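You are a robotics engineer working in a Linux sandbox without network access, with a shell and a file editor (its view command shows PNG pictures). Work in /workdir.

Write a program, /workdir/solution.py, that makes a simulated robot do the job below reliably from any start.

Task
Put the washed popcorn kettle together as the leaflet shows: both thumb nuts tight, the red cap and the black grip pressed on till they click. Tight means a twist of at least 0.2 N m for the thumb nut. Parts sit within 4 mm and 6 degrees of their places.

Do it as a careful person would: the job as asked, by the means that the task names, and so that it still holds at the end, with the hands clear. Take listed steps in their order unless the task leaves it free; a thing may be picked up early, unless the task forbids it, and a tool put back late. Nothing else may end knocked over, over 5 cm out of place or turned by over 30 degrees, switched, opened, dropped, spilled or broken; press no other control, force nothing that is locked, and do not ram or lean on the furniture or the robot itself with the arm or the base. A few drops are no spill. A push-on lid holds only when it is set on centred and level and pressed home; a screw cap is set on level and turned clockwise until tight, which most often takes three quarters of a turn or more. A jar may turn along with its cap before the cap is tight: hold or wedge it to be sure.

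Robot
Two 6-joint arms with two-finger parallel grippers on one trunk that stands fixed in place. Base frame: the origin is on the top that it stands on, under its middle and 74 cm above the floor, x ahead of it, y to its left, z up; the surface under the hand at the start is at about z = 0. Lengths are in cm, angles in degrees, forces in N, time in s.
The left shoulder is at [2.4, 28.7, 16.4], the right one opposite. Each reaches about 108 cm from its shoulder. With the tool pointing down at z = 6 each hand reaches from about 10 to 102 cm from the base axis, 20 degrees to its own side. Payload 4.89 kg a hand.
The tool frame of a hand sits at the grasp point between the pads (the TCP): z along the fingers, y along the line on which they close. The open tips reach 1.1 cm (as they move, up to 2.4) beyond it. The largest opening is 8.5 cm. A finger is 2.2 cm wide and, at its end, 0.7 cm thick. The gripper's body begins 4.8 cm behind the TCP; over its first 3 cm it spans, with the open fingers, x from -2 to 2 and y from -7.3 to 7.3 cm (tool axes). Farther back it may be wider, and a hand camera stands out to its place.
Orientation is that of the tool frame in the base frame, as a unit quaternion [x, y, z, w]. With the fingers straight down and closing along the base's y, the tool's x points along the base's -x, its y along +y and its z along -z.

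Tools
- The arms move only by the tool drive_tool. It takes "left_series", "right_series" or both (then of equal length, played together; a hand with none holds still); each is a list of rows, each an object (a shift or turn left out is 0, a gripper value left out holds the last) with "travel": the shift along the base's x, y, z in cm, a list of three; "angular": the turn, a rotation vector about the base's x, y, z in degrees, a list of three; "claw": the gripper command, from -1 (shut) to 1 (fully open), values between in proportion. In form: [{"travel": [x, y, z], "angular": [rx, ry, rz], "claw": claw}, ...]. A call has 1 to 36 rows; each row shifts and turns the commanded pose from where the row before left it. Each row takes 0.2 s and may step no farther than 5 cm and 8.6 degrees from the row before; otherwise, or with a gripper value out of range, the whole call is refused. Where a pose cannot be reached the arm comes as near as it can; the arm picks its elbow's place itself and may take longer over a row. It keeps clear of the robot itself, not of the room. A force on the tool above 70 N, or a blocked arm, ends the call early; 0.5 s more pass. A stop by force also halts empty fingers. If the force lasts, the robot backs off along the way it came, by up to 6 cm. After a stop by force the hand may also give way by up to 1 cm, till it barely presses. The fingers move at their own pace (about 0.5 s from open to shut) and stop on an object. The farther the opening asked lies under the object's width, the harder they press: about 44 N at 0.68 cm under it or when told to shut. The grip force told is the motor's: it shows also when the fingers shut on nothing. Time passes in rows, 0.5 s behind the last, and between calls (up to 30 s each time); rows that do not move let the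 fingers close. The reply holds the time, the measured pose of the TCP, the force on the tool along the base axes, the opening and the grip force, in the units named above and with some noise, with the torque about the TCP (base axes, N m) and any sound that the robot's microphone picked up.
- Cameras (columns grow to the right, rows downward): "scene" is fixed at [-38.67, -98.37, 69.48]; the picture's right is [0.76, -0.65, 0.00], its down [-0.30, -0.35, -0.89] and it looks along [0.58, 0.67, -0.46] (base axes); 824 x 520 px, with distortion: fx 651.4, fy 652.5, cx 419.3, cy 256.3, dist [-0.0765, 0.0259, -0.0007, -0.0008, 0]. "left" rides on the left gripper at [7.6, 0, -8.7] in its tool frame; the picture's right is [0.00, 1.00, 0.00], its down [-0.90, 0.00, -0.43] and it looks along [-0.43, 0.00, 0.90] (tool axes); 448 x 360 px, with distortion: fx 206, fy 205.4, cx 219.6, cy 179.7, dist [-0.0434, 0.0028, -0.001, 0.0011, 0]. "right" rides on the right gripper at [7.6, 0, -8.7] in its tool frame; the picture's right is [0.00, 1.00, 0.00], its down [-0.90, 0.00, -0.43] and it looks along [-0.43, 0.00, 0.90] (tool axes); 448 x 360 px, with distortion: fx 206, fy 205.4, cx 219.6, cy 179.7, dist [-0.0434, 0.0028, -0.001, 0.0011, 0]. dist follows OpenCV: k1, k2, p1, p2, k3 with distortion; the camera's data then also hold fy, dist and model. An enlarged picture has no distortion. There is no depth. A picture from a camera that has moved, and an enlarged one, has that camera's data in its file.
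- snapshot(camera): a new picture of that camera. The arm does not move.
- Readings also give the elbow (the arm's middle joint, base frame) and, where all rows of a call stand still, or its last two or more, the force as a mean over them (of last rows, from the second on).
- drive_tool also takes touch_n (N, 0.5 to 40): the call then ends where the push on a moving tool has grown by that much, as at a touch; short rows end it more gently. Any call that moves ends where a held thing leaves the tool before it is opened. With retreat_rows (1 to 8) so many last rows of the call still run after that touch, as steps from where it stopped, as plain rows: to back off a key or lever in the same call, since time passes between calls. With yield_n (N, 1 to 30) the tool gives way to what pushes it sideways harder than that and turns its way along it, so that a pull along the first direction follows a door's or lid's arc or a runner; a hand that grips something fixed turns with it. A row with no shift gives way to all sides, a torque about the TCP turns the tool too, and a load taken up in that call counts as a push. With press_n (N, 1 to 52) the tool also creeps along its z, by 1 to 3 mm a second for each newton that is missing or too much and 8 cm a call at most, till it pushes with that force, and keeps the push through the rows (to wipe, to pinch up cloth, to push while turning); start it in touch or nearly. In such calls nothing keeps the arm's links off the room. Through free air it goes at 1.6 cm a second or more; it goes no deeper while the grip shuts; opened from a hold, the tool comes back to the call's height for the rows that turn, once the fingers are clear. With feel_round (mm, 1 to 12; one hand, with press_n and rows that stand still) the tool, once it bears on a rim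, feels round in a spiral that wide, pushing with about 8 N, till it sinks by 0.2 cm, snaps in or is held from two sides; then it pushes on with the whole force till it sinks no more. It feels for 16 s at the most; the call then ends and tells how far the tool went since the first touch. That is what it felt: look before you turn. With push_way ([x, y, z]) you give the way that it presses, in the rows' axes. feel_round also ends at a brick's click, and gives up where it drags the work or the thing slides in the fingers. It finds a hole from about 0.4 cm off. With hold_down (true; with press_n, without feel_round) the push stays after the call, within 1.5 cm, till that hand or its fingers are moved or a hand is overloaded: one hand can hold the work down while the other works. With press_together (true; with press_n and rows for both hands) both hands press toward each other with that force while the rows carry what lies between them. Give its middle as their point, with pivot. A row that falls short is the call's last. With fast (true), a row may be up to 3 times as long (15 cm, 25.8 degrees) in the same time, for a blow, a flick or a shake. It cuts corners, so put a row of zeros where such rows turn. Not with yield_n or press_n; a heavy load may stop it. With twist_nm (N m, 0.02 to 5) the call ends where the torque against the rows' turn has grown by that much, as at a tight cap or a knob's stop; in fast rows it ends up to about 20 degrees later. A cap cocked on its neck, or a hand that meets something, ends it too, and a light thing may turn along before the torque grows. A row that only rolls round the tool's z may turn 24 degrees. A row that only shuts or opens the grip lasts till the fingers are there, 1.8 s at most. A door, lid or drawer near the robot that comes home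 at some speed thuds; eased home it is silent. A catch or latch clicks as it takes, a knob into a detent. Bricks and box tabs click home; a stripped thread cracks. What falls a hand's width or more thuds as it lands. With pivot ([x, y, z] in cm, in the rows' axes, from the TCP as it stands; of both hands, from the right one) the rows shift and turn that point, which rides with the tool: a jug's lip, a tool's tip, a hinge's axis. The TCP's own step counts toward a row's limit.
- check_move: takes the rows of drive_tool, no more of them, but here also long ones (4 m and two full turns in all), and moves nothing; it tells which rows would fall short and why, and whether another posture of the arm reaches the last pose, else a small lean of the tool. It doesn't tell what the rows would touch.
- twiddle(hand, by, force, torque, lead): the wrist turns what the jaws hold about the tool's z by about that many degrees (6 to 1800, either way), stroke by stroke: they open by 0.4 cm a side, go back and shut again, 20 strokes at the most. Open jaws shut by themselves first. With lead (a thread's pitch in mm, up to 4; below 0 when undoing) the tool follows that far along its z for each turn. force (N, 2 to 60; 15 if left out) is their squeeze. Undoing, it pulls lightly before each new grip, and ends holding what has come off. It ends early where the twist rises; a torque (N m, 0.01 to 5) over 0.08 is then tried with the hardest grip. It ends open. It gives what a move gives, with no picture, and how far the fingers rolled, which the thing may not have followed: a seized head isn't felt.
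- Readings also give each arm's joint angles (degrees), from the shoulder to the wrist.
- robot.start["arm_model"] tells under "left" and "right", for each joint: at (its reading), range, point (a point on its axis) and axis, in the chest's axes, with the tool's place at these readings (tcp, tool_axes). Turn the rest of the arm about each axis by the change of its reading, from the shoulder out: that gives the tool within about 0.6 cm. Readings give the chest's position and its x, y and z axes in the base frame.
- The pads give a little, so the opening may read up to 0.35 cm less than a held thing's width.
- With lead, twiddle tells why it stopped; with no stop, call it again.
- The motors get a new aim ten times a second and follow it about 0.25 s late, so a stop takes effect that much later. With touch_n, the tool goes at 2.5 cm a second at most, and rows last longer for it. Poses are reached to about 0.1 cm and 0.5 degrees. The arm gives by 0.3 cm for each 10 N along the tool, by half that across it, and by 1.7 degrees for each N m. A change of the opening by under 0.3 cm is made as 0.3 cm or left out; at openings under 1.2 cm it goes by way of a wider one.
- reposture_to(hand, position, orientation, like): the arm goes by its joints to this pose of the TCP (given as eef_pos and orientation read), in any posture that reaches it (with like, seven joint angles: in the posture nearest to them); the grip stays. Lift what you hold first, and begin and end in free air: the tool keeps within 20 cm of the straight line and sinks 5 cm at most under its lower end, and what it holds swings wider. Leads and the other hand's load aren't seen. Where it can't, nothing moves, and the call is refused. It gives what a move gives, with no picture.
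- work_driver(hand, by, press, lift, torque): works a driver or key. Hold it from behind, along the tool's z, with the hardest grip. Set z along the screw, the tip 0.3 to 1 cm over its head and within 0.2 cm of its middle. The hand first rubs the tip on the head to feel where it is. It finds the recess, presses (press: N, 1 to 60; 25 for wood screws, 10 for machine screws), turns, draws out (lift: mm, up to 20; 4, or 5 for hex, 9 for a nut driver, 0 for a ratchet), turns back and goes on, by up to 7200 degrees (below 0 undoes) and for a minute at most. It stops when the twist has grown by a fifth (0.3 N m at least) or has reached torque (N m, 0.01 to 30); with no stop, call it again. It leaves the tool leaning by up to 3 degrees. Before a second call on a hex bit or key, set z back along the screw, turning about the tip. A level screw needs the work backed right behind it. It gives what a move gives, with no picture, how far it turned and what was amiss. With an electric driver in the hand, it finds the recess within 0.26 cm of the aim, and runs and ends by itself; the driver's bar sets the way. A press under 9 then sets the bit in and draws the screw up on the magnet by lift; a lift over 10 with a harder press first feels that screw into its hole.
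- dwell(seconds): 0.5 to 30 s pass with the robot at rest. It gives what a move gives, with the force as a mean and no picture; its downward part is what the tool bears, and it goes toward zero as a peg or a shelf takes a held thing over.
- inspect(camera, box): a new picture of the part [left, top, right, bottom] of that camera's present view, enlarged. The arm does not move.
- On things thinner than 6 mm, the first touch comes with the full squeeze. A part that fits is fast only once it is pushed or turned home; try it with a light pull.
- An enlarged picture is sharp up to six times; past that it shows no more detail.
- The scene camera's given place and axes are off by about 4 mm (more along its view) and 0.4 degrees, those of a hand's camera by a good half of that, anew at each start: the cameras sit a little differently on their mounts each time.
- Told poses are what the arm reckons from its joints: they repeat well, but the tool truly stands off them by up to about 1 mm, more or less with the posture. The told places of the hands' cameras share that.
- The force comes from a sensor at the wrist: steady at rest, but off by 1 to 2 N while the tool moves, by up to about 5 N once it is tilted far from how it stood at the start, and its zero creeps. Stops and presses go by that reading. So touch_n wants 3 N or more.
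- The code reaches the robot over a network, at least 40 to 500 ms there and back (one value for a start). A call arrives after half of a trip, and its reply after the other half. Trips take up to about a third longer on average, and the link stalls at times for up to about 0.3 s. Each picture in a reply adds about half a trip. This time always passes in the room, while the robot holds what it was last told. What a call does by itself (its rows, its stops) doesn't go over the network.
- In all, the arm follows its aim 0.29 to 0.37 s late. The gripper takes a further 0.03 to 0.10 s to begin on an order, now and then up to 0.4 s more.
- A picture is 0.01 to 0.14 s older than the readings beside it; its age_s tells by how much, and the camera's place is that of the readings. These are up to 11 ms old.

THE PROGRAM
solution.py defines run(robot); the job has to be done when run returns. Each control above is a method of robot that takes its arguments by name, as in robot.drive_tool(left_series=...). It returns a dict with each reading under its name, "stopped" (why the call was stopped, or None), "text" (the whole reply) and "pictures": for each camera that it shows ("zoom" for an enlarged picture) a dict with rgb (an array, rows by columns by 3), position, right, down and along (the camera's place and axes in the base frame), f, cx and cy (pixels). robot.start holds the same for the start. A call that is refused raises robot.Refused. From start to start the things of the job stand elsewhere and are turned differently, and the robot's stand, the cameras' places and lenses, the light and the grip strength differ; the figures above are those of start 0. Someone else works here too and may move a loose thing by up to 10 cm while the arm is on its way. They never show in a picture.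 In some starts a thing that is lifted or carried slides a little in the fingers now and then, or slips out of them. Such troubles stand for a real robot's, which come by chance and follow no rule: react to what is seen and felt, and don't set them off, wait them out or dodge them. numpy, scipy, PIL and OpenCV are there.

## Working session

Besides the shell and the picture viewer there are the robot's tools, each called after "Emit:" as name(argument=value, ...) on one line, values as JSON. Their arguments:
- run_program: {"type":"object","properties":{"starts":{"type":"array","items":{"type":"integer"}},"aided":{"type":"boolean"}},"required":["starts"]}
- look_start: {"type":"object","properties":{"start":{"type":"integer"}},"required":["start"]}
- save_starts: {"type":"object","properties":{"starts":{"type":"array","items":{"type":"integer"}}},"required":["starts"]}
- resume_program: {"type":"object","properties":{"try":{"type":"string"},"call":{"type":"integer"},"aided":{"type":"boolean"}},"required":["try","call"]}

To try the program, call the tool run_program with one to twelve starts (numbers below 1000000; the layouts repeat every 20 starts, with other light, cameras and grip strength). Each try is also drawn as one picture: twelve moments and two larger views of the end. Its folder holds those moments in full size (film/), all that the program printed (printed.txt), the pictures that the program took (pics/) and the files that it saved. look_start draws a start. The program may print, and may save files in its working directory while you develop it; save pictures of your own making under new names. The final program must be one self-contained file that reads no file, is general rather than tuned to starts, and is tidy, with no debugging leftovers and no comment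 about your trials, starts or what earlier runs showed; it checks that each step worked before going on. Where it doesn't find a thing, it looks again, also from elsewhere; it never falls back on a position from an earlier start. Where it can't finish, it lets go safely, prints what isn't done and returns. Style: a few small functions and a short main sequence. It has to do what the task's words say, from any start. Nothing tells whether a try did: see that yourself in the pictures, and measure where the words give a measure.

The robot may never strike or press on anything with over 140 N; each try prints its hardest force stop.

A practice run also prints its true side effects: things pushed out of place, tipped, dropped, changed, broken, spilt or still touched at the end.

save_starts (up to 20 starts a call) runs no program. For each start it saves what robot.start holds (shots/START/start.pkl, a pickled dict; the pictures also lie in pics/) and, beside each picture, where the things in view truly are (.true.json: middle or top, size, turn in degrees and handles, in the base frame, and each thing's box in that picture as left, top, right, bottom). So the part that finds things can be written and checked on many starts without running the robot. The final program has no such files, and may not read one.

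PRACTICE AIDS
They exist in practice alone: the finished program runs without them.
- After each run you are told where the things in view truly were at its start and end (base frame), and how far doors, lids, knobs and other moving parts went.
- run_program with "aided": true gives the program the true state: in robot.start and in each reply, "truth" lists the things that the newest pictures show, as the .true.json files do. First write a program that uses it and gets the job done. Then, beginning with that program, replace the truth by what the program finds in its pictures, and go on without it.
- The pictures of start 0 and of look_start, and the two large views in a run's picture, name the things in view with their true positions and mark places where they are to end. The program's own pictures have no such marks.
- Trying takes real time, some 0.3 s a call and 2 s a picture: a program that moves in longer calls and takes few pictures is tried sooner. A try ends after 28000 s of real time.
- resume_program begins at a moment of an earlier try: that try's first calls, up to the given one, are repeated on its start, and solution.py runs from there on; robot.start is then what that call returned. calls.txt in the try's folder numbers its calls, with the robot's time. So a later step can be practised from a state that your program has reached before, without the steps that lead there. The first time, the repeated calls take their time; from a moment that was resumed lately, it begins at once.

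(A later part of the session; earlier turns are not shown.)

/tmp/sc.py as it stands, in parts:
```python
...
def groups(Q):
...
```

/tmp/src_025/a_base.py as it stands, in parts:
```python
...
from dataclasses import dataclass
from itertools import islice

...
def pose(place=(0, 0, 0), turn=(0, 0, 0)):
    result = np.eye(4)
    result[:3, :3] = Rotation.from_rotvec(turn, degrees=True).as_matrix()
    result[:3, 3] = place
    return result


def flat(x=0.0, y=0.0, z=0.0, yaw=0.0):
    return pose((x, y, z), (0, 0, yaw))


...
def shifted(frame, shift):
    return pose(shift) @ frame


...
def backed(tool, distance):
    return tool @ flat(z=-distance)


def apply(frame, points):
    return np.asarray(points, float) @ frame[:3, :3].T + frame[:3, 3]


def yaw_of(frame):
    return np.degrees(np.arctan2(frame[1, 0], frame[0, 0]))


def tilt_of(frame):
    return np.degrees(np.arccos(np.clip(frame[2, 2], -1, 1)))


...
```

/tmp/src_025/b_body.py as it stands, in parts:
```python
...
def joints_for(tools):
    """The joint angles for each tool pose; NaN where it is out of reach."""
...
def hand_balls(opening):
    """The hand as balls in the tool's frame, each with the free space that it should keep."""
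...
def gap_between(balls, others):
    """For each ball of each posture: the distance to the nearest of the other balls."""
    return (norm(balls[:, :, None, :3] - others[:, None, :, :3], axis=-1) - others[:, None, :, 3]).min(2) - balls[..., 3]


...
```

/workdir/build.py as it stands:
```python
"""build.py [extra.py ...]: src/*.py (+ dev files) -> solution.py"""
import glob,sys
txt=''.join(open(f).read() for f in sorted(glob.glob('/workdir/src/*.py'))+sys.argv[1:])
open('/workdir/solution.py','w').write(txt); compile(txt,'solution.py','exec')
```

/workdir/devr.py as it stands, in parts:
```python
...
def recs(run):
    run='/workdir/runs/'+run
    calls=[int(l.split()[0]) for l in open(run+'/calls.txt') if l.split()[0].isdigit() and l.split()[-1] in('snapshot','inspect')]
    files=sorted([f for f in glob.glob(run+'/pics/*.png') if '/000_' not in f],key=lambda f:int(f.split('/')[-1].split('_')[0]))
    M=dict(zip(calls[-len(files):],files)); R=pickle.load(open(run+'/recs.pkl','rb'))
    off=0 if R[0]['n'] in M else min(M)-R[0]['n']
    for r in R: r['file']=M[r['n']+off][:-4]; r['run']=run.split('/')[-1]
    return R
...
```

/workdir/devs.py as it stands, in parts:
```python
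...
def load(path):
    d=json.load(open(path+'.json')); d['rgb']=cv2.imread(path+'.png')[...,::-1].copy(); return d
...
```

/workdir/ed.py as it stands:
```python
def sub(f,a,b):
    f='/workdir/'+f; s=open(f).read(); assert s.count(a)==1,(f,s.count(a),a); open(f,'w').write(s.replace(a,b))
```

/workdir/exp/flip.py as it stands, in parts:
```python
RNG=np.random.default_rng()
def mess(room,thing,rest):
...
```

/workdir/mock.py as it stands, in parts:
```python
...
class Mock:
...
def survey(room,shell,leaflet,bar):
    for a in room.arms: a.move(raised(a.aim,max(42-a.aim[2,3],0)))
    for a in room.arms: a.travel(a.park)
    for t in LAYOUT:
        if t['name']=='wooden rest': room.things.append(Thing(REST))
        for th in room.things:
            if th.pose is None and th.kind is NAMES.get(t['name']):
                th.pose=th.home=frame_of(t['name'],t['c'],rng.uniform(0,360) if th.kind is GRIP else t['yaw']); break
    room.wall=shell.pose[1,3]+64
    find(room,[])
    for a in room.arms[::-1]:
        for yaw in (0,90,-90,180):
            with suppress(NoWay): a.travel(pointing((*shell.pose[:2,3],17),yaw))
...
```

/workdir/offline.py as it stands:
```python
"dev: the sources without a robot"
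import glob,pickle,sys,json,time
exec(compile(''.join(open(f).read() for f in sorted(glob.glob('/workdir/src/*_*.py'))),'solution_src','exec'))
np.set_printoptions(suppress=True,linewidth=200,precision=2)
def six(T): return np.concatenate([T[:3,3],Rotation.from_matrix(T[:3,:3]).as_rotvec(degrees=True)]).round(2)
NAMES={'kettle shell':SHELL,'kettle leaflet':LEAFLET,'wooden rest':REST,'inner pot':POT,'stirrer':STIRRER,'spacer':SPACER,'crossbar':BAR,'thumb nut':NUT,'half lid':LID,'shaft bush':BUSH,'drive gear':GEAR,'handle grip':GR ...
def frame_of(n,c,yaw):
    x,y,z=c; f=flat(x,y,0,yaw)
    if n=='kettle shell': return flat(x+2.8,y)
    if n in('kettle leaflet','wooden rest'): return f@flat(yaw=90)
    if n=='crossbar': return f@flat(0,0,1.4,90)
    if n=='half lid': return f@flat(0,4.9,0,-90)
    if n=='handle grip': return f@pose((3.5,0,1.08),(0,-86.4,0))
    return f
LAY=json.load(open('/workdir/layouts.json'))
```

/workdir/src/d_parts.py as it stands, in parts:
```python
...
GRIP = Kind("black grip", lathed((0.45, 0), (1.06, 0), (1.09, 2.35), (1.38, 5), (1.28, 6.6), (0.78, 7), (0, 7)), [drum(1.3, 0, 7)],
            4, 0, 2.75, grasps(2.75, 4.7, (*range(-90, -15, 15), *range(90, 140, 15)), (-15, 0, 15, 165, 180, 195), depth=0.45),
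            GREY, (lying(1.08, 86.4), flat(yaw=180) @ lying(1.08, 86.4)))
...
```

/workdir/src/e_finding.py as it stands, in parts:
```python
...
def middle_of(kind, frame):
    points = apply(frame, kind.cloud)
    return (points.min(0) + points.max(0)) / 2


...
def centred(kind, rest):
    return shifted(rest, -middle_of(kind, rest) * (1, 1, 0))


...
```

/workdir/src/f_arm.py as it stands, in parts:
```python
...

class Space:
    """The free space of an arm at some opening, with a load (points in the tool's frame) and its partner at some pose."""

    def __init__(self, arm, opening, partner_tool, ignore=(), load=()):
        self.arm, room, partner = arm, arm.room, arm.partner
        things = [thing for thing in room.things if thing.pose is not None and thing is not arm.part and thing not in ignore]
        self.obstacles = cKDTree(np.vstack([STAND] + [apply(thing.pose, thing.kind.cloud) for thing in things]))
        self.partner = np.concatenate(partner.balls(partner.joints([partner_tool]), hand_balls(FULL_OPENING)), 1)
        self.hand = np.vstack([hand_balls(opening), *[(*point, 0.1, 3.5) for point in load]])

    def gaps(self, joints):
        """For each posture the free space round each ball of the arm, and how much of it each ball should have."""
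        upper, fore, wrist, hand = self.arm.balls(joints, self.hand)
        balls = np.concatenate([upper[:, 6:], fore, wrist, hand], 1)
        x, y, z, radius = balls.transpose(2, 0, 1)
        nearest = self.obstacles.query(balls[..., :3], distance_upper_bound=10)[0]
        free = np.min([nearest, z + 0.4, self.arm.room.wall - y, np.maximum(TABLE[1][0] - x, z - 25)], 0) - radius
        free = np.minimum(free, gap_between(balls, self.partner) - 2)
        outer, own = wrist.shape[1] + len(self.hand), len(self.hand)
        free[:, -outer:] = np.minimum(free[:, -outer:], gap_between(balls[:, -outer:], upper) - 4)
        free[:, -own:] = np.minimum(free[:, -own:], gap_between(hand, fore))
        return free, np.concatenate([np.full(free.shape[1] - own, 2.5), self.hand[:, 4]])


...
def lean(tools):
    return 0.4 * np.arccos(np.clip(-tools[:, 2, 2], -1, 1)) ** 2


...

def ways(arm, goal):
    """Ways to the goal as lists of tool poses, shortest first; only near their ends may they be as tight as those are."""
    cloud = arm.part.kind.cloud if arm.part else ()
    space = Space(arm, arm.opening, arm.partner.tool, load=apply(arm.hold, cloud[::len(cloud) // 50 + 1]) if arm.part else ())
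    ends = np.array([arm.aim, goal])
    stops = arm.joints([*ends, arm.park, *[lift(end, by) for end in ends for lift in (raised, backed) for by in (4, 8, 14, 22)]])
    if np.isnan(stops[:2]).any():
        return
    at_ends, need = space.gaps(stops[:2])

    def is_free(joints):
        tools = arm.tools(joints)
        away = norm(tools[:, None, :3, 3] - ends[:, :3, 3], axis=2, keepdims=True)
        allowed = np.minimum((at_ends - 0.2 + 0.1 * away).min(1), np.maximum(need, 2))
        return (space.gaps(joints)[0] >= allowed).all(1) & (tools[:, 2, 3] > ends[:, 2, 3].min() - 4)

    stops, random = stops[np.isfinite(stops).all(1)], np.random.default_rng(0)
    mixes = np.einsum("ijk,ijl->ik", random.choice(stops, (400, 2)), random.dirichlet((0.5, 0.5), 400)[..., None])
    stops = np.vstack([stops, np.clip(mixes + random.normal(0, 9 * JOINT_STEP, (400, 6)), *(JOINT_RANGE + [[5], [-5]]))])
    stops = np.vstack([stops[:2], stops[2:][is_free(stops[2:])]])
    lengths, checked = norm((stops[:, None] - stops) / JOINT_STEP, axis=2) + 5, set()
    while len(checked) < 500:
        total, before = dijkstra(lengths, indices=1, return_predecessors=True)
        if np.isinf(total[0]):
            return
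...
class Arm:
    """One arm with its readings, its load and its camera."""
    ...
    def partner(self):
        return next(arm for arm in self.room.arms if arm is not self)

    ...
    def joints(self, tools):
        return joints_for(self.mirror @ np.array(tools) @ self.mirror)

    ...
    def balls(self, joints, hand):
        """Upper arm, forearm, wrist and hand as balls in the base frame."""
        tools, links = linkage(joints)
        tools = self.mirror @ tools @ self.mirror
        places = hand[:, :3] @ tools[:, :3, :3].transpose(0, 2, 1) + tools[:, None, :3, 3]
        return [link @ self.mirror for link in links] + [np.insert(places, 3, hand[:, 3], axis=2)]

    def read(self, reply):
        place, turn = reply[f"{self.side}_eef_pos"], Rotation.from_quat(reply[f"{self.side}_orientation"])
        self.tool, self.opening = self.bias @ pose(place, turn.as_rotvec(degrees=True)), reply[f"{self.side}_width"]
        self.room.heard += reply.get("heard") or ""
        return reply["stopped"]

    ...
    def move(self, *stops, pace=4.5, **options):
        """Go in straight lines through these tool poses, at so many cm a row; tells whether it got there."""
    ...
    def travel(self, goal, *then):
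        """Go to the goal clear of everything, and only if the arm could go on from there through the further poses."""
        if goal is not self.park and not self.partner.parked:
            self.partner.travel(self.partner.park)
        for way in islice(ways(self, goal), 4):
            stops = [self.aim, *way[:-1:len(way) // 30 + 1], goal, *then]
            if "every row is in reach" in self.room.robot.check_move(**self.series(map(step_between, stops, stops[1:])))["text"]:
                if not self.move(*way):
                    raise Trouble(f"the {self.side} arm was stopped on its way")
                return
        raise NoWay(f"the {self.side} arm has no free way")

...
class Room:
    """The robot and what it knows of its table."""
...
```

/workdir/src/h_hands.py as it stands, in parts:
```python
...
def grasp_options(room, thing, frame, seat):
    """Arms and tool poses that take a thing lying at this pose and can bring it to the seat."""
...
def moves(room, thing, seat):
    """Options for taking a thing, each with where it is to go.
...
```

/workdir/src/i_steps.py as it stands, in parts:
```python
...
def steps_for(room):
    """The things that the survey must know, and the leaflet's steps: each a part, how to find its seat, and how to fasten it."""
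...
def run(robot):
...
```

```bash
cd /workdir && cat >> /tmp/sc.py <<'E'
print()
hb=hand_balls(3.4)
for n,name in ((0,'thumb nut'),(6,'half lid'),(10,'spacer'),(11,'handle grip'),(13,'shaft bush')):
    t=min([t for t in LAY[str(n)] if t['name']==name],key=lambda t:norm(np.array([t['c'][0],abs(t['c'][1])])-(6,32)))
    f=frame_of(name,t['c'],t['yaw']); k=NAMES[name]; T=f@k.grasps; T=T[(lean(T)<.6)&(T[:,2,3]>0)]
    print(n,name,t['c'])
    for side in (1,-1):
        M=np.diag([1,side,1,1]); Q=joints_for(M@T@M); Q2=joints_for(M@backed(T,7)@M); ok=np.isfinite(Q+Q2).all(1)
        if not ok.any(): continue
        G=groups(Q[ok]); G2=groups(Q2[ok]); A=np.minimum(*[np.array([g[k]+(1.5 if 'stand' in k or '/fore' in k or '/elbow' in k else 0) for k in names]) for g in (G,G2)])
        for i in np.argsort(-A.min(0))[:3]: print('   side',side,'lean %d'%(180-tilt_of(T[ok][i])),[(names[j],round(float(A[j,i]),1)) for j in np.argsort(A[:,i])[:3]])
E
python3 /tmp/sc.py | tail -32
```

```text
   side 1 lean 45 [('fing/foot', 2.5), ('fing/col', 4.9), ('back/sh', 6.3)]
   side -1 lean 45 [('fore/stand', 11.7), ('wr0/stand', 15.9), ('body/fore', 17.7)]
   side -1 lean 45 [('fore/stand', 11.7), ('wr0/stand', 15.9), ('body/fore', 17.7)]
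   side -1 lean 45 [('fore/stand', 11.7), ('wr0/stand', 15.8), ('body/fore', 17.7)]
6 half lid [3.2, 14.2, 1.5]
   side 1 lean 30 [('fore/stand', 9.4), ('fing/stand', 9.9), ('back/stand', 10.2)]
   side 1 lean 30 [('fing/stand', 9.2), ('back/stand', 9.9), ('fore/stand', 10.7)]
   side 1 lean 45 [('fing/stand', 9.0), ('fore/stand', 10.1), ('cam/stand', 10.3)]
   side -1 lean 15 [('fing/stand', 5.4), ('wr0/col', 5.5), ('fore/col', 5.7)]
   side -1 lean 15 [('fing/stand', 5.4), ('wr0/col', 5.5), ('fore/col', 5.7)]
   side -1 lean 0 [('back/stand', 5.4), ('fing/stand', 5.4), ('body/stand', 6.6)]
10 spacer [9.8, -31.4, 0.8]
   side 1 lean 45 [('fing/foot', 3.4), ('cam/sh', 4.9), ('fing/col', 5.8)]
   side 1 lean 45 [('fing/foot', 3.4), ('fing/col', 5.8), ('back/sh', 7.4)]
   side 1 lean 45 [('fing/foot', 3.0), ('fing/col', 5.4), ('back/sh', 7.0)]
   side -1 lean 45 [('fore/stand', 12.1), ('wr0/stand', 14.6), ('body/fore', 17.7)]
   side -1 lean 45 [('fore/stand', 12.1), ('wr0/stand', 14.6), ('body/fore', 17.7)]
   side -1 lean 45 [('fore/stand', 11.9), ('wr0/stand', 14.5), ('wr1/stand', 17.7)]
11 handle grip [19.1, 36.6, 1.3]
   side 1 lean 43 [('wr0/stand', 12.0), ('fore/stand', 12.7), ('wr1/stand', 14.7)]
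   side 1 lean 29 [('fore/stand', 11.7), ('wr0/stand', 15.9), ('body/fore', 16.1)]
   side 1 lean 57 [('wr0/stand', 11.1), ('wr1/stand', 12.5), ('fore/stand', 13.1)]
   side -1 lean 43 [('fing/foot', 5.1), ('cam/fore', 6.2), ('fing/col', 7.2)]
   side -1 lean 57 [('fing/foot', 5.1), ('cam/fore', 5.2), ('fing/col', 7.5)]
   side -1 lean 41 [('fing/foot', 5.0), ('cam/fore', 5.3), ('fing/col', 7.0)]
13 shaft bush [14.0, -48.5, 0.7]
   side 1 lean 45 [('fing/foot', 2.5), ('cam/sh', 3.8), ('fing/col', 5.0)]
   side 1 lean 45 [('fing/foot', 2.5), ('fing/col', 5.0), ('back/sh', 6.3)]
   side 1 lean 45 [('fing/foot', 2.1), ('cam/sh', 3.4), ('fing/col', 4.5)]
   side -1 lean 45 [('fore/stand', 8.6), ('body/fore', 17.7), ('cam/fore', 19.3)]
   side -1 lean 45 [('fore/stand', 8.6), ('body/fore', 17.7), ('back/fore', 20.0)]
   side -1 lean 45 [('fore/stand', 8.4), ('body/fore', 17.7), ('cam/fore', 19.3)]
```

```bash
cd /workdir && cat > /tmp/d6.py <<'E'
exec(open('/workdir/mock.py').read().split("if __name__")[0])
_t=Arm.travel
def travel(s,goal,*a):
    try: _t(s,goal,*a)
    except NoWay:
        q=s.joints([s.aim,goal]); print('NOWAY',s.side,six(s.aim),six(goal),'\n',q)
        cloud=s.part.kind.cloud; sp=Space(s,s.opening,s.partner.tool,load=apply(s.hold,cloud[::len(cloud)//50+1])); f,need=sp.gaps(q); print(f.min(1),f.argmin(1),f.shape)
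        COUNT.append(1)
        if len(COUNT)>3: sys.exit()
        raise
COUNT=[];Arm.travel=travel
LAYOUT=LAY['6']; LOG=[]; rng=np.random.default_rng(6); run(Mock())
E
python3 /tmp/d6.py
```

```text
NOWAY right [   3.56   13.83    7.13  -56.69 -155.75   -7.46] [  30.57   -6.79   18.73   42.81 -159.78    5.64] 
 [[ 72.42  16.75 117.95 140.53  76.16 113.13]
 [ 35.99   0.75 110.49  96.31  88.45   5.79]]
[1.3  1.74] [43 80] (2, 106)
half lid: there is no way to its seat
NOWAY right [   3.56   13.83    7.13  -56.69 -155.75   -7.46] [  30.57   -6.79   18.73   42.81 -159.78    5.64] 
 [[ 72.42  16.75 117.95 140.53  76.16 113.13]
 [ 35.99   0.75 110.49  96.31  88.45   5.79]]
[1.3  1.74] [43 80] (2, 106)
half lid: there is no way to its seat
NOWAY right [  35.62  -18.45   23.52  -85.59 -148.25   -7.49] [ -0.72  15.95  10.21 163.95 -36.35  43.93] 
 [[ 11.15 -18.17 121.21  99.78  80.54  70.88]
 [ 93.86  28.93  91.27 104.62 115.97 -57.52]]Traceback (most recent call last):
  File "/tmp/d6.py", line 4, in travel
    try: _t(s,goal,*a)
         ~~^^^^^^^^^^^
  File "<string>", line 35, in travel
  File "solution_src", line 796, in travel
NoWay: the right arm has no free way

During handling of the above exception, another exception occurred:

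Traceback (most recent call last):
  File "/tmp/d6.py", line 12, in <module>
    LAYOUT=LAY['6']; LOG=[]; rng=np.random.default_rng(6); run(Mock())
                                                           ~~~^^^^^^^^
  File "solution_src", line 1353, in run
  File "solution_src", line 1263, in fit_on
  File "solution_src", line 1098, in take
  File "solution_src", line 872, in approach
  File "solution_src", line 867, in visits
  File "/tmp/d6.py", line 7, in travel
    cloud=s.part.kind.cloud; sp=Space(s,s.opening,s.partner.tool,load=apply(s.hold,cloud[::len(cloud)//50+1])); f,need=sp.gaps(q); print(f.min(1),f.argmin(1),f.shape)
          ^^^^^^^^^^^
AttributeError: 'NoneType' object has no attribute 'kind'
```

```bash
cd /workdir && python3 - <<'E'
from ed import sub
sub('src/f_arm.py',"gap_between(balls[:, -outer:], upper) - 4)","gap_between(balls[:, -outer:], upper + SELF_GAP))")
sub('src/f_arm.py',"""class Space:
""","""SELF_GAP = np.outer([1.5] * 2 + [3.0] * 17, (0, 0, 0, 1))      # what the robot keeps free round its foot and upper arm


class Space:
""")
sub('src/f_arm.py',"""    stops = arm.joints([*ends, arm.park, *[lift(end, by) for end in ends for lift in (raised, backed) for by in (4, 8, 14, 22)]])
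""","""    beside = [shifted(end, apply(flat(yaw=yaw), (by, 0, by))) for end in ends for yaw in range(0, 360, 60) for by in (5, 12)]
    stops = arm.joints([*ends, arm.park, *[lift(end, by) for end in ends for lift in (raised, backed) for by in (4, 8, 14, 22)], *beside])
""")
sub('src/f_arm.py',"np.random.default_rng(0)","np.random.default_rng()")
E
(python3 mock.py 0 1 2 3 4 5 6 7 8 9 > /tmp/a.txt &  python3 mock.py 10 11 12 13 14 15 16 17 18 19 > /tmp/b.txt; wait); cat /tmp/a.txt /tmp/b.txt | grep -v "put together" | uniq | cut -c1-260
```

```text
0 cpu 20 robot 512 pot:r0/0 stir:r15/14 spac:r14/15 spac:r15/14 cros:r0/0 nut:r15/14 nut:r45/44 lid:l15/15 lid:l0/0 bush:r14/15 gear:l15/15 grip:l56/30 cap:r15/14
1 cpu 19 robot 522 pot:l0/0 stir:r15/14 spac:r14/14 spac:r15/15 cros:r0/0 nut:r0/0 nut:r45/44 lid:l30/29 lid:l0/0 bush:r14/14 gear:l15/14 grip:l41/45 cap:r30/29
2 cpu 22 robot 554 pot:l0/0 stir:r14/15 spac:l15/14 spac:r0/0 cros:r0/0 nut:r14/14 nut:r15/14 lid:l0/0 lid:l0/0 bush:r30/29 gear:r15/14 grip:l18/75 cap:r15/14
3 cpu 19 robot 552 pot:l0/0 stir:r15/14 spac:r29/30 spac:r30/29 cros:r0/0 nut:r0/0 nut:r14/14 lid:l14/14 lid:l0/0 bush:r30/29 gear:r15/15 grip:r26/60 cap:r15/14
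4 cpu 22 robot 525 pot:l0/0 stir:r15/14 spac:r0/0 spac:r0/0 cros:r19/19 nut:r30/29 nut:r15/14 lid:l30/30 lid:l0/0 bush:r15/14 gear:l15/14 grip:l18/75 cap:r15/14
5 cpu 21 robot 563 pot:r0/0 stir:r30/29 spac:r0/0 spac:r15/14 cros:r0/0 nut:r15/14 nut:r14/14 lid:l30/29 lid:l0/0 bush:r15/14 gear:l0/0 grip:r15/90 grip:l18/75 cap:l15/15
half lid: there is no way to its seat
Stopped: the half lid could not be fitted. Not done: half lid, shaft bush, drive gear, black grip, red cap.
6 cpu 125 robot 724 pot:l0/0 stir:r15/14 spac:r14/14 spac:r0/0 cros:r20/20 nut:r0/0 nut:r15/14 lid:l0/0 lid:r15/14 NOWAY(right [31. -7. 19.] 4s) lid:r15/14 NOWAY(right [31. -7. 19.] 4s) NOWAY(right [-1. 16. 10.] 5s) NOWAY(right [-1. 16. 10.] 5s) lid:r15/14 NOW
7 cpu 22 robot 525 pot:l0/0 stir:r15/14 spac:r15/14 spac:r30/29 cros:r0/0 nut:r0/0 nut:r14/14 lid:l30/30 lid:l0/0 bush:l0/0 gear:l15/14 grip:l18/75 cap:r0/0
8 cpu 20 robot 530 pot:l0/0 stir:r14/14 spac:r15/14 spac:r0/0 cros:r19/19 nut:r15/14 nut:l0/0 lid:l15/14 lid:l0/0 bush:r0/0 gear:r15/14 grip:l41/45 cap:r0/0
9 cpu 19 robot 531 pot:l0/0 stir:r15/14 spac:r15/14 spac:r15/14 cros:r0/0 nut:r30/29 nut:l15/14 lid:l14/15 lid:l0/0 bush:r0/0 gear:l15/14 grip:l18/75 cap:r15/14
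10 cpu 20 robot 547 pot:l0/0 stir:r15/14 spac:r15/14 spac:r45/44 cros:r0/0 nut:r15/14 nut:r0/0 lid:r0/0 lid:r0/0 bush:r0/0 gear:l14/14 grip:l18/75 cap:r45/45
black grip: no hand gets to it
Stopped: the black grip could not be fitted. Not done: black grip, red cap.
11 cpu 37 robot 442 pot:l0/0 stir:r15/14 spac:r0/0 spac:r15/14 cros:r0/0 nut:r30/29 nut:l0/0 lid:l15/14 lid:l0/0 bush:r14/15 gear:l15/14
12 cpu 23 robot 542 pot:l0/0 stir:r15/14 spac:r15/15 spac:r0/0 cros:r0/0 nut:r14/14 nut:r15/14 lid:l30/29 lid:l0/0 bush:r0/0 gear:r14/15 grip:l41/45 cap:r29/29
13 cpu 20 robot 539 pot:r0/0 stir:r15/14 spac:r0/0 spac:r15/14 cros:r0/0 nut:r15/14 nut:r0/0 lid:l30/29 lid:l0/0 bush:r45/44 gear:l0/0 grip:l18/104 grip:l18/75 cap:r30/29
14 cpu 21 robot 541 pot:r0/0 stir:r15/14 spac:r15/14 spac:r30/29 cros:r0/0 nut:r15/14 nut:r15/14 lid:l45/45 lid:r0/0 bush:r15/14 gear:l14/15 grip:l18/74 cap:r15/14
15 cpu 17 robot 529 pot:l0/0 stir:r15/14 spac:r14/15 spac:r45/44 cros:r0/0 nut:r30/29 nut:r15/15 lid:l15/15 lid:l15/14 bush:r15/14 gear:l0/0 grip:l18/75 cap:l15/14
16 cpu 22 robot 540 pot:l0/0 stir:r15/14 spac:r15/14 spac:r0/0 cros:r0/0 nut:r0/0 nut:r0/0 lid:l15/15 lid:l0/0 bush:r14/14 gear:r0/0 grip:l41/45 cap:l0/0
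17 cpu 23 robot 550 pot:l0/0 stir:r15/15 spac:r0/0 spac:r15/14 cros:r0/0 nut:r15/14 nut:r45/44 lid:l15/14 lid:l0/0 bush:l45/44 gear:l45/44 grip:l11/75 cap:r15/14
18 cpu 19 robot 552 pot:l0/0 stir:r15/14 spac:r0/0 spac:r0/0 cros:r0/0 nut:r15/14 nut:r15/14 lid:l14/15 lid:l0/0 bush:r15/14 gear:r15/14 grip:l41/45 cap:r45/44
19 cpu 20 robot 524 pot:l0/0 stir:r15/14 spac:r14/15 spac:r0/0 cros:r0/0 nut:r15/14 nut:r0/0 lid:l15/14 lid:l0/0 bush:r15/14 gear:r15/14 grip:l41/45 cap:r30/29
```

```bash
cd /workdir && cat > /tmp/d6.py <<'E'
exec(open('/workdir/mock.py').read().split("if __name__")[0])
_t=Arm.travel
def travel(s,goal,*a):
    try: _t(s,goal,*a)
    except NoWay:
        q=s.joints([s.aim,goal]); print('NOWAY',s.side,six(s.aim),six(goal),'\n',q)
        cloud=s.part.kind.cloud; sp=Space(s,s.opening,s.partner.tool,load=apply(s.hold,cloud[::len(cloud)//50+1])); f,need=sp.gaps(q); print(f[0].round(1),need)
        for d in ((0,0,4),(0,0,8),(0,0,14),(5,0,5),(0,5,5),(12,0,12)):
            f2=sp.gaps(s.joints([shifted(s.aim,d)]))[0][0]; al=np.minimum(f[0]-.2+.1*norm(d),np.maximum(need,2)); print(d,np.flatnonzero(f2<al),(f2-al).min())
        print([(t.kind.name,t.pose[:2,3].round()) for t in s.room.things])
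        sys.exit()
COUNT=[];Arm.travel=travel
LAYOUT=LAY['6']; LOG=[]; rng=np.random.default_rng(6); run(Mock())
E
python3 /tmp/d6.py; cat > /tmp/d11.py <<'E'
"grip at all yaws"
exec(open('/workdir/mock.py').read().split("if __name__")[0])
def sight(room,thing): return True
rng=np.random.default_rng(0); find=lambda *a:None; Arm.travel=lambda s,g,*a:s.move(g)
for n in map(int,sys.argv[1:]):
    LAYOUT=LAY[str(n%20)]; LOG=[]; room=Room(Mock()); marks,steps=steps_for(room); survey(room,*marks)
    room.things[-1].pose=flat(*marks[2].pose[:2,3],0,yaw_of(marks[2].pose))
    for a in room.arms: a.travel(a.park)
    for thing,find_seat,_ in steps:
        seat=find_seat()
        if thing.kind is GRIP:
            c=middle_of(GRIP,thing.pose); out=''
            for yaw in range(0,360,30):
                thing.pose=flat(*c[:2],0,yaw)@centred(GRIP,GRIP.rests[0]); m=next(moves(room,thing,seat),None)
                out+=' --' if m is None else ' '+m[0].side[0]+('S' if m[2] is seat else 't' if grasp_options(room,thing,m[2].place,seat) else '?')
            print(n,c.round(),out,flush=True)
        thing.pose=seat.place
E
(python3 /tmp/d11.py 0 1 2 3 4 5 6 7 8 9 >/tmp/a.txt & python3 /tmp/d11.py 10 11 12 13 14 15 16 17 18 19 >/tmp/b.txt; wait); cat /tmp/a.txt /tmp/b.txt
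```

```text
NOWAY right [   3.56   13.83    7.13  -56.69 -155.75   -7.46] [  30.57   -6.79   18.73   42.81 -159.78    5.64] 
 [[ 72.42  16.75 117.95 140.53  76.16 113.13]
 [ 35.99   0.75 110.49  96.31  88.45   5.79]]
[10.8 10.8 10.8 11.8 16.3 20.8 25.4 29.9 34.4 38.9 41.9 40.  38.6 42.5 39.8 37.8 45.  42.1 39.5 37.3 34.4 31.4 28.4 25.5 21.8 21.9 20.  18.1  3.6  5.   9.2  6.1  7.6  6.6  5.2  5.   5.8  6.6  5.3
  6.1  6.5  5.1  3.7  1.3  5.   5.8  6.6  5.3  6.1  7.   5.8  4.6  2.6  2.8  3.6  3.8  4.1  2.2  4.   4.   4.   4.   4.   4.   4.   4.   4.   4.   4.   2.6  4.7  4.7  4.7  4.7  4.7  4.7  4.7  4.7
  4.7  4.7  4.7  4.7  4.7  4.7  4.7  4.4  3.9  3.5  3.1  2.7  2.4  4.3  4.3  4.3  5.   5.   5.   5.   5.6  5.6  5.6  5.6  6.3  6.3  6.3  6.3] [2.5 2.5 2.5 2.5 2.5 2.5 2.5 2.5 2.5 2.5 2.5 2.5 2.5 2.5 2.5 2.5 2.5 2.5 2.5 2.5 2.5 2.5 2.5 2.5 2.5 2.5 2.5 2.5 2.5 2.5 2.5 2.5 2.5 2.5 2.5 0.3 0.3 0.3 0.3 0.3 0.3 0.5 0.8 1.  0.3 0.3 0.3 0.3 0.3
 0.3 0.5 0.8 1.  1.5 1.5 1.5 1.5 1.5 3.5 3.5 3.5 3.5 3.5 3.5 3.5 3.5 3.5 3.5 3.5 3.5 3.5 3.5 3.5 3.5 3.5 3.5 3.5 3.5 3.5 3.5 3.5 3.5 3.5 3.5 3.5 3.5 3.5 3.5 3.5 3.5 3.5 3.5 3.5 3.5 3.5 3.5 3.5 3.5
 3.5 3.5 3.5 3.5 3.5 3.5 3.5 3.5]
(0, 0, 4) [43 69 88 89 90] -0.20960997747121457
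(0, 0, 8) [42 60 61 62] -1.1557122814878245
(0, 0, 14) [55 59 60 61 62 63] -2.182827072466813
(5, 0, 5) [42 55] -0.349825505825498
(0, 5, 5) [ 31  33  34  35  36  37  38  39  40  41  42  43  53  54  55  56  58  59  60  61  62  63  70  71  72  73  74  75  93  94  97  98 100 101 102 104 105] -4.900189688781293
(12, 0, 12) [63 64 65] -1.1981172336898585
[('shell', array([35., -7.])), ('leaflet', array([ 64., -38.])), ('inner pot', array([35., -7.])), ('crossbar', array([35., -7.])), ('half lid', array([35., -7.])), ('half lid', array([ 5., 10.])), ('stirrer', array([35., -7.])), ('black grip', array([22., 32.])), ('drive gear', array([35., 36.])), ('thumb nut', array([35.,  3.])), ('thumb nut', array([ 35., -17.])), ('red cap', array([ 38., -52.])), ('shaft bush', array([ 18., -49.])), ('spacer', array([35.,  3.])), ('spacer', array([ 35., -17.])), ('wooden rest', array([ 44., -36.]))]
0 [15.  6.  1.]  rS lt rS lS lS lS lS lS rS lS rS lS
1 [26. 37.  1.]  rS rS lS lS lS lS lS lS lS lS rS rS
2 [11. 13.  1.]  lS lS lt lS lS lS lS lS lS lS lt lS
3 [37. 46.  1.]  rS rS lS lS lS lS lS lS lS lS lS lS
4 [24. 17.  1.]  lS lS lS lS lS lS lS lS lS lS rS lt
5 [20. 39.  1.]  rt -- -- lS lS lS lS lS rS rt rt lt
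6 [25. 33.  1.]  lt lt lS lS lS lS lS lS lS lS rS rS
7 [38. 45.  1.]  rS rS lS lS lS lS lS lS lS lS lS lS
8 [48. 48.  1.]  lS rS lS lS lS lS lS lS lS lS lS lS
9 [41. 53.  1.]  lS lS lS lS lS lS lS lS lS lS lS lS
10 [38. 28.  1.]  rS lS lS lS lS lS lS lS lS lS lS rS
11 [19. 37.  1.]  lt -- lS lS lS lS lS lS rS rS lt lt
12 [38. 45.  1.]  rS rS lS lS lS lS lS lS lS lS lS lS
13 [20. 23.  1.]  lt lS lS lS lS lS lS lS lS lS lt lt
14 [48. 29.  1.]  rS lS lS lS lS lS lS lS lS lS lS lS
15 [28. 54.  1.]  rS rS rS rS lS lS lS lS lS lt lS lt
16 [32. 41.  1.]  rS rS lS lS lS lS lS lS lS lS lS rS
17 [37. 52.  1.]  rS rS lS lS lS lS lS lS lS lS lS lS
18 [47. 50.  1.]  lS rS lS lS lS lS lS lS lS lS lS lS
19 [37. 39.  1.]  rS lS lS lS lS lS lS lS lS lS lS lS
```

```bash
cd /workdir && python3 - <<'E'
exec(open('/workdir/devr.py').read())
for run in ('024_start65','025_start71'):
    for r in recs(run):
        if r['kind']=='black grip' and r['found']>.65: print(run,r['n'],r['tag'],middle_of(GRIP,r['frame']),'yaw',np.degrees(np.arctan2(-r['frame'][1,2],-r['frame'][0,2])).round(),[ (u['yaw']) for u in r['truth'] if u['name']=='handle grip'])
print([(k,t['yaw']) for k,L in LAY.items() for t in L if t['name']=='handle grip'])
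import collections
for f in sorted(glob.glob('shots/*/pics/*scene*.true.json')+glob.glob('shots/*/*scene*.true.json'))[:3]: print(f,[t for t in json.load(open(f)) if 'grip' in t['name']])
E
cat >> /tmp/sc.py <<'E'
print('GRIP')
hb=hand_balls(4.35)
for c in ((19,37),(20,39)):
  for yaw in (30,60):
    f=flat(*c,0,yaw)@centred(GRIP,GRIP.rests[0]); T=f@GRIP.grasps; T=T[(lean(T)<.6)&(T[:,2,3]>0)]
    for side in (1,-1):
        M=np.diag([1,side,1,1]); Q=joints_for(M@T@M); Q2=joints_for(M@backed(T,7)@M); ok=np.isfinite(Q+Q2).all(1)
        if not ok.any(): continue
        G=groups(Q[ok]); G2=groups(Q2[ok]); A=np.minimum(*[np.array([g[k]+(1.5 if 'stand' in k or '/fore' in k or '/elbow' in k else 0) for k in names]) for g in (G,G2)])
        for i in np.argsort(-A.min(0))[:2]: print(c,yaw,'side',side,'lean %d'%(180-tilt_of(T[ok][i])),[(names[j],round(float(A[j,i]),1)) for j in np.argsort(A[:,i])[:3]])
E
python3 /tmp/sc.py | sed -n '/GRIP/,$p'
```

```text
024_start65 97 refine [20.2  39.19  1.3 ] yaw -20.0 [-20.0]
025_start71 107 refine [18.9 36.6  1.3] yaw 96.0 [96.0]
[('0', 49.0), ('1', -111.0), ('2', 116.0), ('3', -61.0), ('4', 20.0), ('5', -20.0), ('6', 69.0), ('7', 72.0), ('8', -175.0), ('9', -123.0), ('10', -150.0), ('11', 96.0), ('12', 61.0), ('13', -6.0), ('14', 7.0), ('15', -104.0), ('16', 165.0), ('17', -86.0), ('18', -72.0), ('19', -88.0)]
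GRIP
(19, 37) 30 side 1 lean 36 [('fore/stand', 10.2), ('body/fore', 16.3), ('cam/fore', 19.0)]
(19, 37) 30 side 1 lean 23 [('fore/stand', 9.5), ('body/fore', 15.7), ('cam/fore', 19.0)]
(19, 37) 30 side -1 lean 50 [('fing/foot', 3.4), ('cam/sh', 4.5), ('cam/upper', 5.4)]
(19, 37) 30 side -1 lean 48 [('cam/sh', 2.2), ('fing/foot', 3.2), ('cam/upper', 3.4)]
(19, 37) 60 side 1 lean 18 [('fore/stand', 9.3), ('body/fore', 14.7), ('wr0/stand', 16.6)]
(19, 37) 60 side 1 lean 29 [('fore/stand', 9.0), ('wr0/stand', 9.6), ('wr1/stand', 13.4)]
(19, 37) 60 side -1 lean 43 [('fing/foot', 2.6), ('wr0/col', 2.8), ('fore/col', 3.1)]
(19, 37) 60 side -1 lean 57 [('fing/foot', 2.3), ('wr1/stand', 2.9), ('cam/fore', 3.4)]
(20, 39) 30 side 1 lean 36 [('fore/stand', 9.9), ('body/fore', 16.3), ('cam/fore', 19.0)]
(20, 39) 30 side 1 lean 23 [('fore/stand', 9.3), ('body/fore', 15.7), ('cam/fore', 19.0)]
(20, 39) 30 side -1 lean 50 [('fing/foot', 4.0), ('cam/sh', 5.7), ('fing/col', 6.1)]
(20, 39) 30 side -1 lean 48 [('fing/foot', 3.8), ('cam/sh', 3.8), ('cam/upper', 5.1)]
(20, 39) 60 side 1 lean 18 [('fore/stand', 8.8), ('body/fore', 14.7), ('back/fore', 17.1)]
(20, 39) 60 side 1 lean 29 [('fore/stand', 8.6), ('wr0/stand', 11.6), ('body/fore', 14.3)]
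(20, 39) 60 side -1 lean 50 [('cam/sh', 2.3), ('cam/upper', 3.5), ('fing/foot', 3.7)]
(20, 39) 60 side -1 lean 57 [('fing/foot', 1.7), ('fing/col', 3.0), ('wr0/col', 3.4)]Traceback (most recent call last):
  File "<stdin>", line 7, in <module>
TypeError: string indices must be integers, not 'str'
```

```bash
cd /workdir && python3 - <<'E'
from ed import sub
sub('src/f_arm.py',"""SELF_GAP = np.outer([1.5] * 2 + [3.0] * 17, (0, 0, 0, 1))      # what the robot keeps free round its foot and upper arm


""","")
sub('src/f_arm.py',"""        free[:, -outer:] = np.minimum(free[:, -outer:], gap_between(balls[:, -outer:], upper + SELF_GAP))
        free[:, -own:] = np.minimum(free[:, -own:], gap_between(hand, fore))
        return free, np.concatenate([np.full(free.shape[1] - own, 2.5), self.hand[:, 4]])
""","""        need = np.concatenate([np.full(free.shape[1] - own, 2.5), self.hand[:, 4]])
        upper[:, 2:, 3] += 1.5      # the robot keeps its distance from its shoulder, so tight fits there are a last resort
        inner = gap_between(balls[:, -outer:], upper)
        free[:, -outer:] = np.minimum(free[:, -outer:], np.maximum(inner - 1.5, inner * need[-outer:] / 4))
        free[:, -own:] = np.minimum(free[:, -own:], gap_between(hand, fore))
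        return free, need
""")
sub('src/f_arm.py','''def ways(arm, goal):
    """Ways to the goal as lists of tool poses, shortest first; only near their ends may they be as tight as those are."""''','''def ways(arm, goal, caution):
    """Ways to the goal as lists of tool poses, shortest first; only near their ends may they be as tight as those are."""''')
sub('src/f_arm.py',"np.minimum((at_ends - 0.2 + 0.1 * away).min(1), np.maximum(need, 2))","np.minimum((at_ends - 0.2 + 0.1 * caution * away).min(1), caution * np.maximum(need, 2))")
sub('src/f_arm.py',"for way in islice(ways(self, goal), 4):","for way in chain(islice(ways(self, goal, 1), 3), islice(ways(self, goal, 0.5), 1)):")
sub('src/a_base.py',"from itertools import islice","from itertools import chain, islice")
sub('mock.py',"rng.uniform(0,360) if th.kind is GRIP else t['yaw']","t['yaw']")
E
(python3 /tmp/d11.py 5 11 >/tmp/c.txt; python3 mock.py 0 1 2 3 4 5 6 7 8 9 > /tmp/a.txt &  python3 mock.py 10 11 12 13 14 15 16 17 18 19 > /tmp/b.txt; wait); cat /tmp/c.txt /tmp/a.txt /tmp/b.txt | grep -v "put together" | uniq | cut -c1-260
```

```text
5 [20. 39.  1.]  rt -- -- lS lS lS lS lS rS rt rt lt
11 [19. 37.  1.]  lt lt lS lS lS lS lS lS rS rS lt lt
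0 cpu 20 robot 513 pot:r0/0 stir:r15/14 spac:r14/15 spac:r15/14 cros:r0/0 nut:r15/14 nut:r45/44 lid:l15/15 lid:l0/0 bush:r14/15 gear:l15/15 grip:l18/74 cap:r15/14
1 cpu 21 robot 532 pot:l0/0 stir:r15/14 spac:r14/14 spac:r15/15 cros:r0/0 nut:r0/0 nut:r45/44 lid:l30/29 lid:l0/0 bush:r14/14 gear:l15/14 grip:l18/75 cap:r30/29
2 cpu 23 robot 555 pot:l0/0 stir:r14/15 spac:l15/14 spac:r0/0 cros:r0/0 nut:r14/14 nut:r15/14 lid:l0/0 lid:l0/0 bush:r30/29 gear:r15/15 grip:l18/75 cap:r15/14
3 cpu 20 robot 559 pot:l0/0 stir:r15/14 spac:r29/30 spac:r30/29 cros:r0/0 nut:r0/0 nut:r14/15 lid:l14/14 lid:l0/0 bush:r30/29 gear:r15/15 grip:l18/75 cap:r15/14
4 cpu 21 robot 528 pot:l0/0 stir:r15/14 spac:r0/0 spac:r0/0 cros:r19/19 nut:r30/29 nut:r15/14 lid:l30/30 lid:l0/0 bush:r15/14 gear:l15/14 grip:l41/45 cap:r15/14
5 cpu 20 robot 544 pot:r0/0 stir:r30/29 spac:r0/0 spac:r15/14 cros:r0/0 nut:r15/14 nut:r14/14 lid:l30/29 lid:l0/0 bush:r15/15 gear:l0/0 grip:l33/119 grip:l18/75 cap:l15/14
6 cpu 24 robot 538 pot:l0/0 stir:r15/14 spac:r14/14 spac:r0/0 cros:r20/20 nut:r0/0 nut:r15/14 lid:l0/0 lid:r15/14 bush:r30/29 gear:l15/14 grip:l41/45 cap:r14/15
7 cpu 22 robot 524 pot:l0/0 stir:r15/14 spac:r15/15 spac:r30/29 cros:r0/0 nut:r0/0 nut:r14/14 lid:l30/30 lid:l0/0 bush:l0/0 gear:l15/14 grip:l41/45 cap:r0/0
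8 cpu 21 robot 532 pot:l0/0 stir:r14/14 spac:r15/14 spac:r0/0 cros:r19/19 nut:r15/14 nut:l0/0 lid:l15/14 lid:l0/0 bush:r0/0 gear:r15/14 grip:l26/60 cap:r0/0
9 cpu 18 robot 526 pot:l0/0 stir:r15/14 spac:r15/15 spac:r15/14 cros:r0/0 nut:r30/29 nut:l15/14 lid:l14/15 lid:l0/0 bush:r0/0 gear:l15/15 grip:l18/75 cap:r15/15
10 cpu 23 robot 542 pot:l0/0 stir:r15/14 spac:r15/14 spac:r45/44 cros:r0/0 nut:r15/14 nut:r0/0 lid:r0/0 lid:r0/0 bush:r0/0 gear:l14/14 grip:l26/60 cap:r45/45
11 cpu 21 robot 519 pot:l0/0 stir:r15/14 spac:r0/0 spac:r15/14 cros:r0/0 nut:r30/29 nut:l0/0 lid:l15/14 lid:l0/0 bush:r14/14 gear:l15/14 grip:l41/45 cap:r15/14
12 cpu 23 robot 545 pot:l0/0 stir:r15/14 spac:r15/15 spac:r0/0 cros:r0/0 nut:r14/14 nut:r15/14 lid:l30/29 lid:l0/0 bush:r0/0 gear:r14/15 grip:l18/74 cap:r29/29
13 cpu 22 robot 535 pot:r0/0 stir:r15/14 spac:r0/0 spac:r15/14 cros:r0/0 nut:r15/14 nut:r0/0 lid:l30/29 lid:l0/0 bush:r45/44 gear:l0/0 grip:l18/104 grip:l18/75 cap:r30/29
14 cpu 21 robot 548 pot:r0/0 stir:r15/14 spac:r15/14 spac:r30/29 cros:r0/0 nut:r15/14 nut:r15/14 lid:l45/45 lid:r0/0 bush:r15/14 gear:l14/15 grip:r41/45 cap:r15/14
15 cpu 17 robot 527 pot:l0/0 stir:r15/14 spac:r14/14 spac:r45/44 cros:r0/0 nut:r30/29 nut:r15/14 lid:l15/14 lid:l15/15 bush:r15/14 gear:l0/0 grip:l18/75 cap:l15/14
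16 cpu 21 robot 538 pot:l0/0 stir:r15/14 spac:r15/14 spac:r0/0 cros:r0/0 nut:r0/0 nut:r0/0 lid:l15/15 lid:l0/0 bush:r14/14 gear:r0/0 grip:l41/45 cap:l0/0
17 cpu 20 robot 544 pot:l0/0 stir:r15/15 spac:r0/0 spac:r15/15 cros:r0/0 nut:r15/14 nut:r45/44 lid:l15/14 lid:l0/0 bush:l45/44 gear:l45/44 grip:l18/75 cap:r15/14
18 cpu 21 robot 568 pot:l0/0 stir:r15/14 spac:r0/0 spac:r0/0 cros:r0/0 nut:r15/14 nut:r15/14 lid:l14/15 lid:l0/0 bush:r15/14 gear:r15/14 grip:l18/75 cap:r45/44
19 cpu 19 robot 531 pot:l0/0 stir:r15/14 spac:r14/15 spac:r0/0 cros:r0/0 nut:r15/14 nut:r0/0 lid:l15/14 lid:l0/0 bush:r15/14 gear:r15/14 grip:l18/75 cap:r30/29
```

```bash
cd /workdir && python3 build.py exp/log.py
```

```text
(no output)
```

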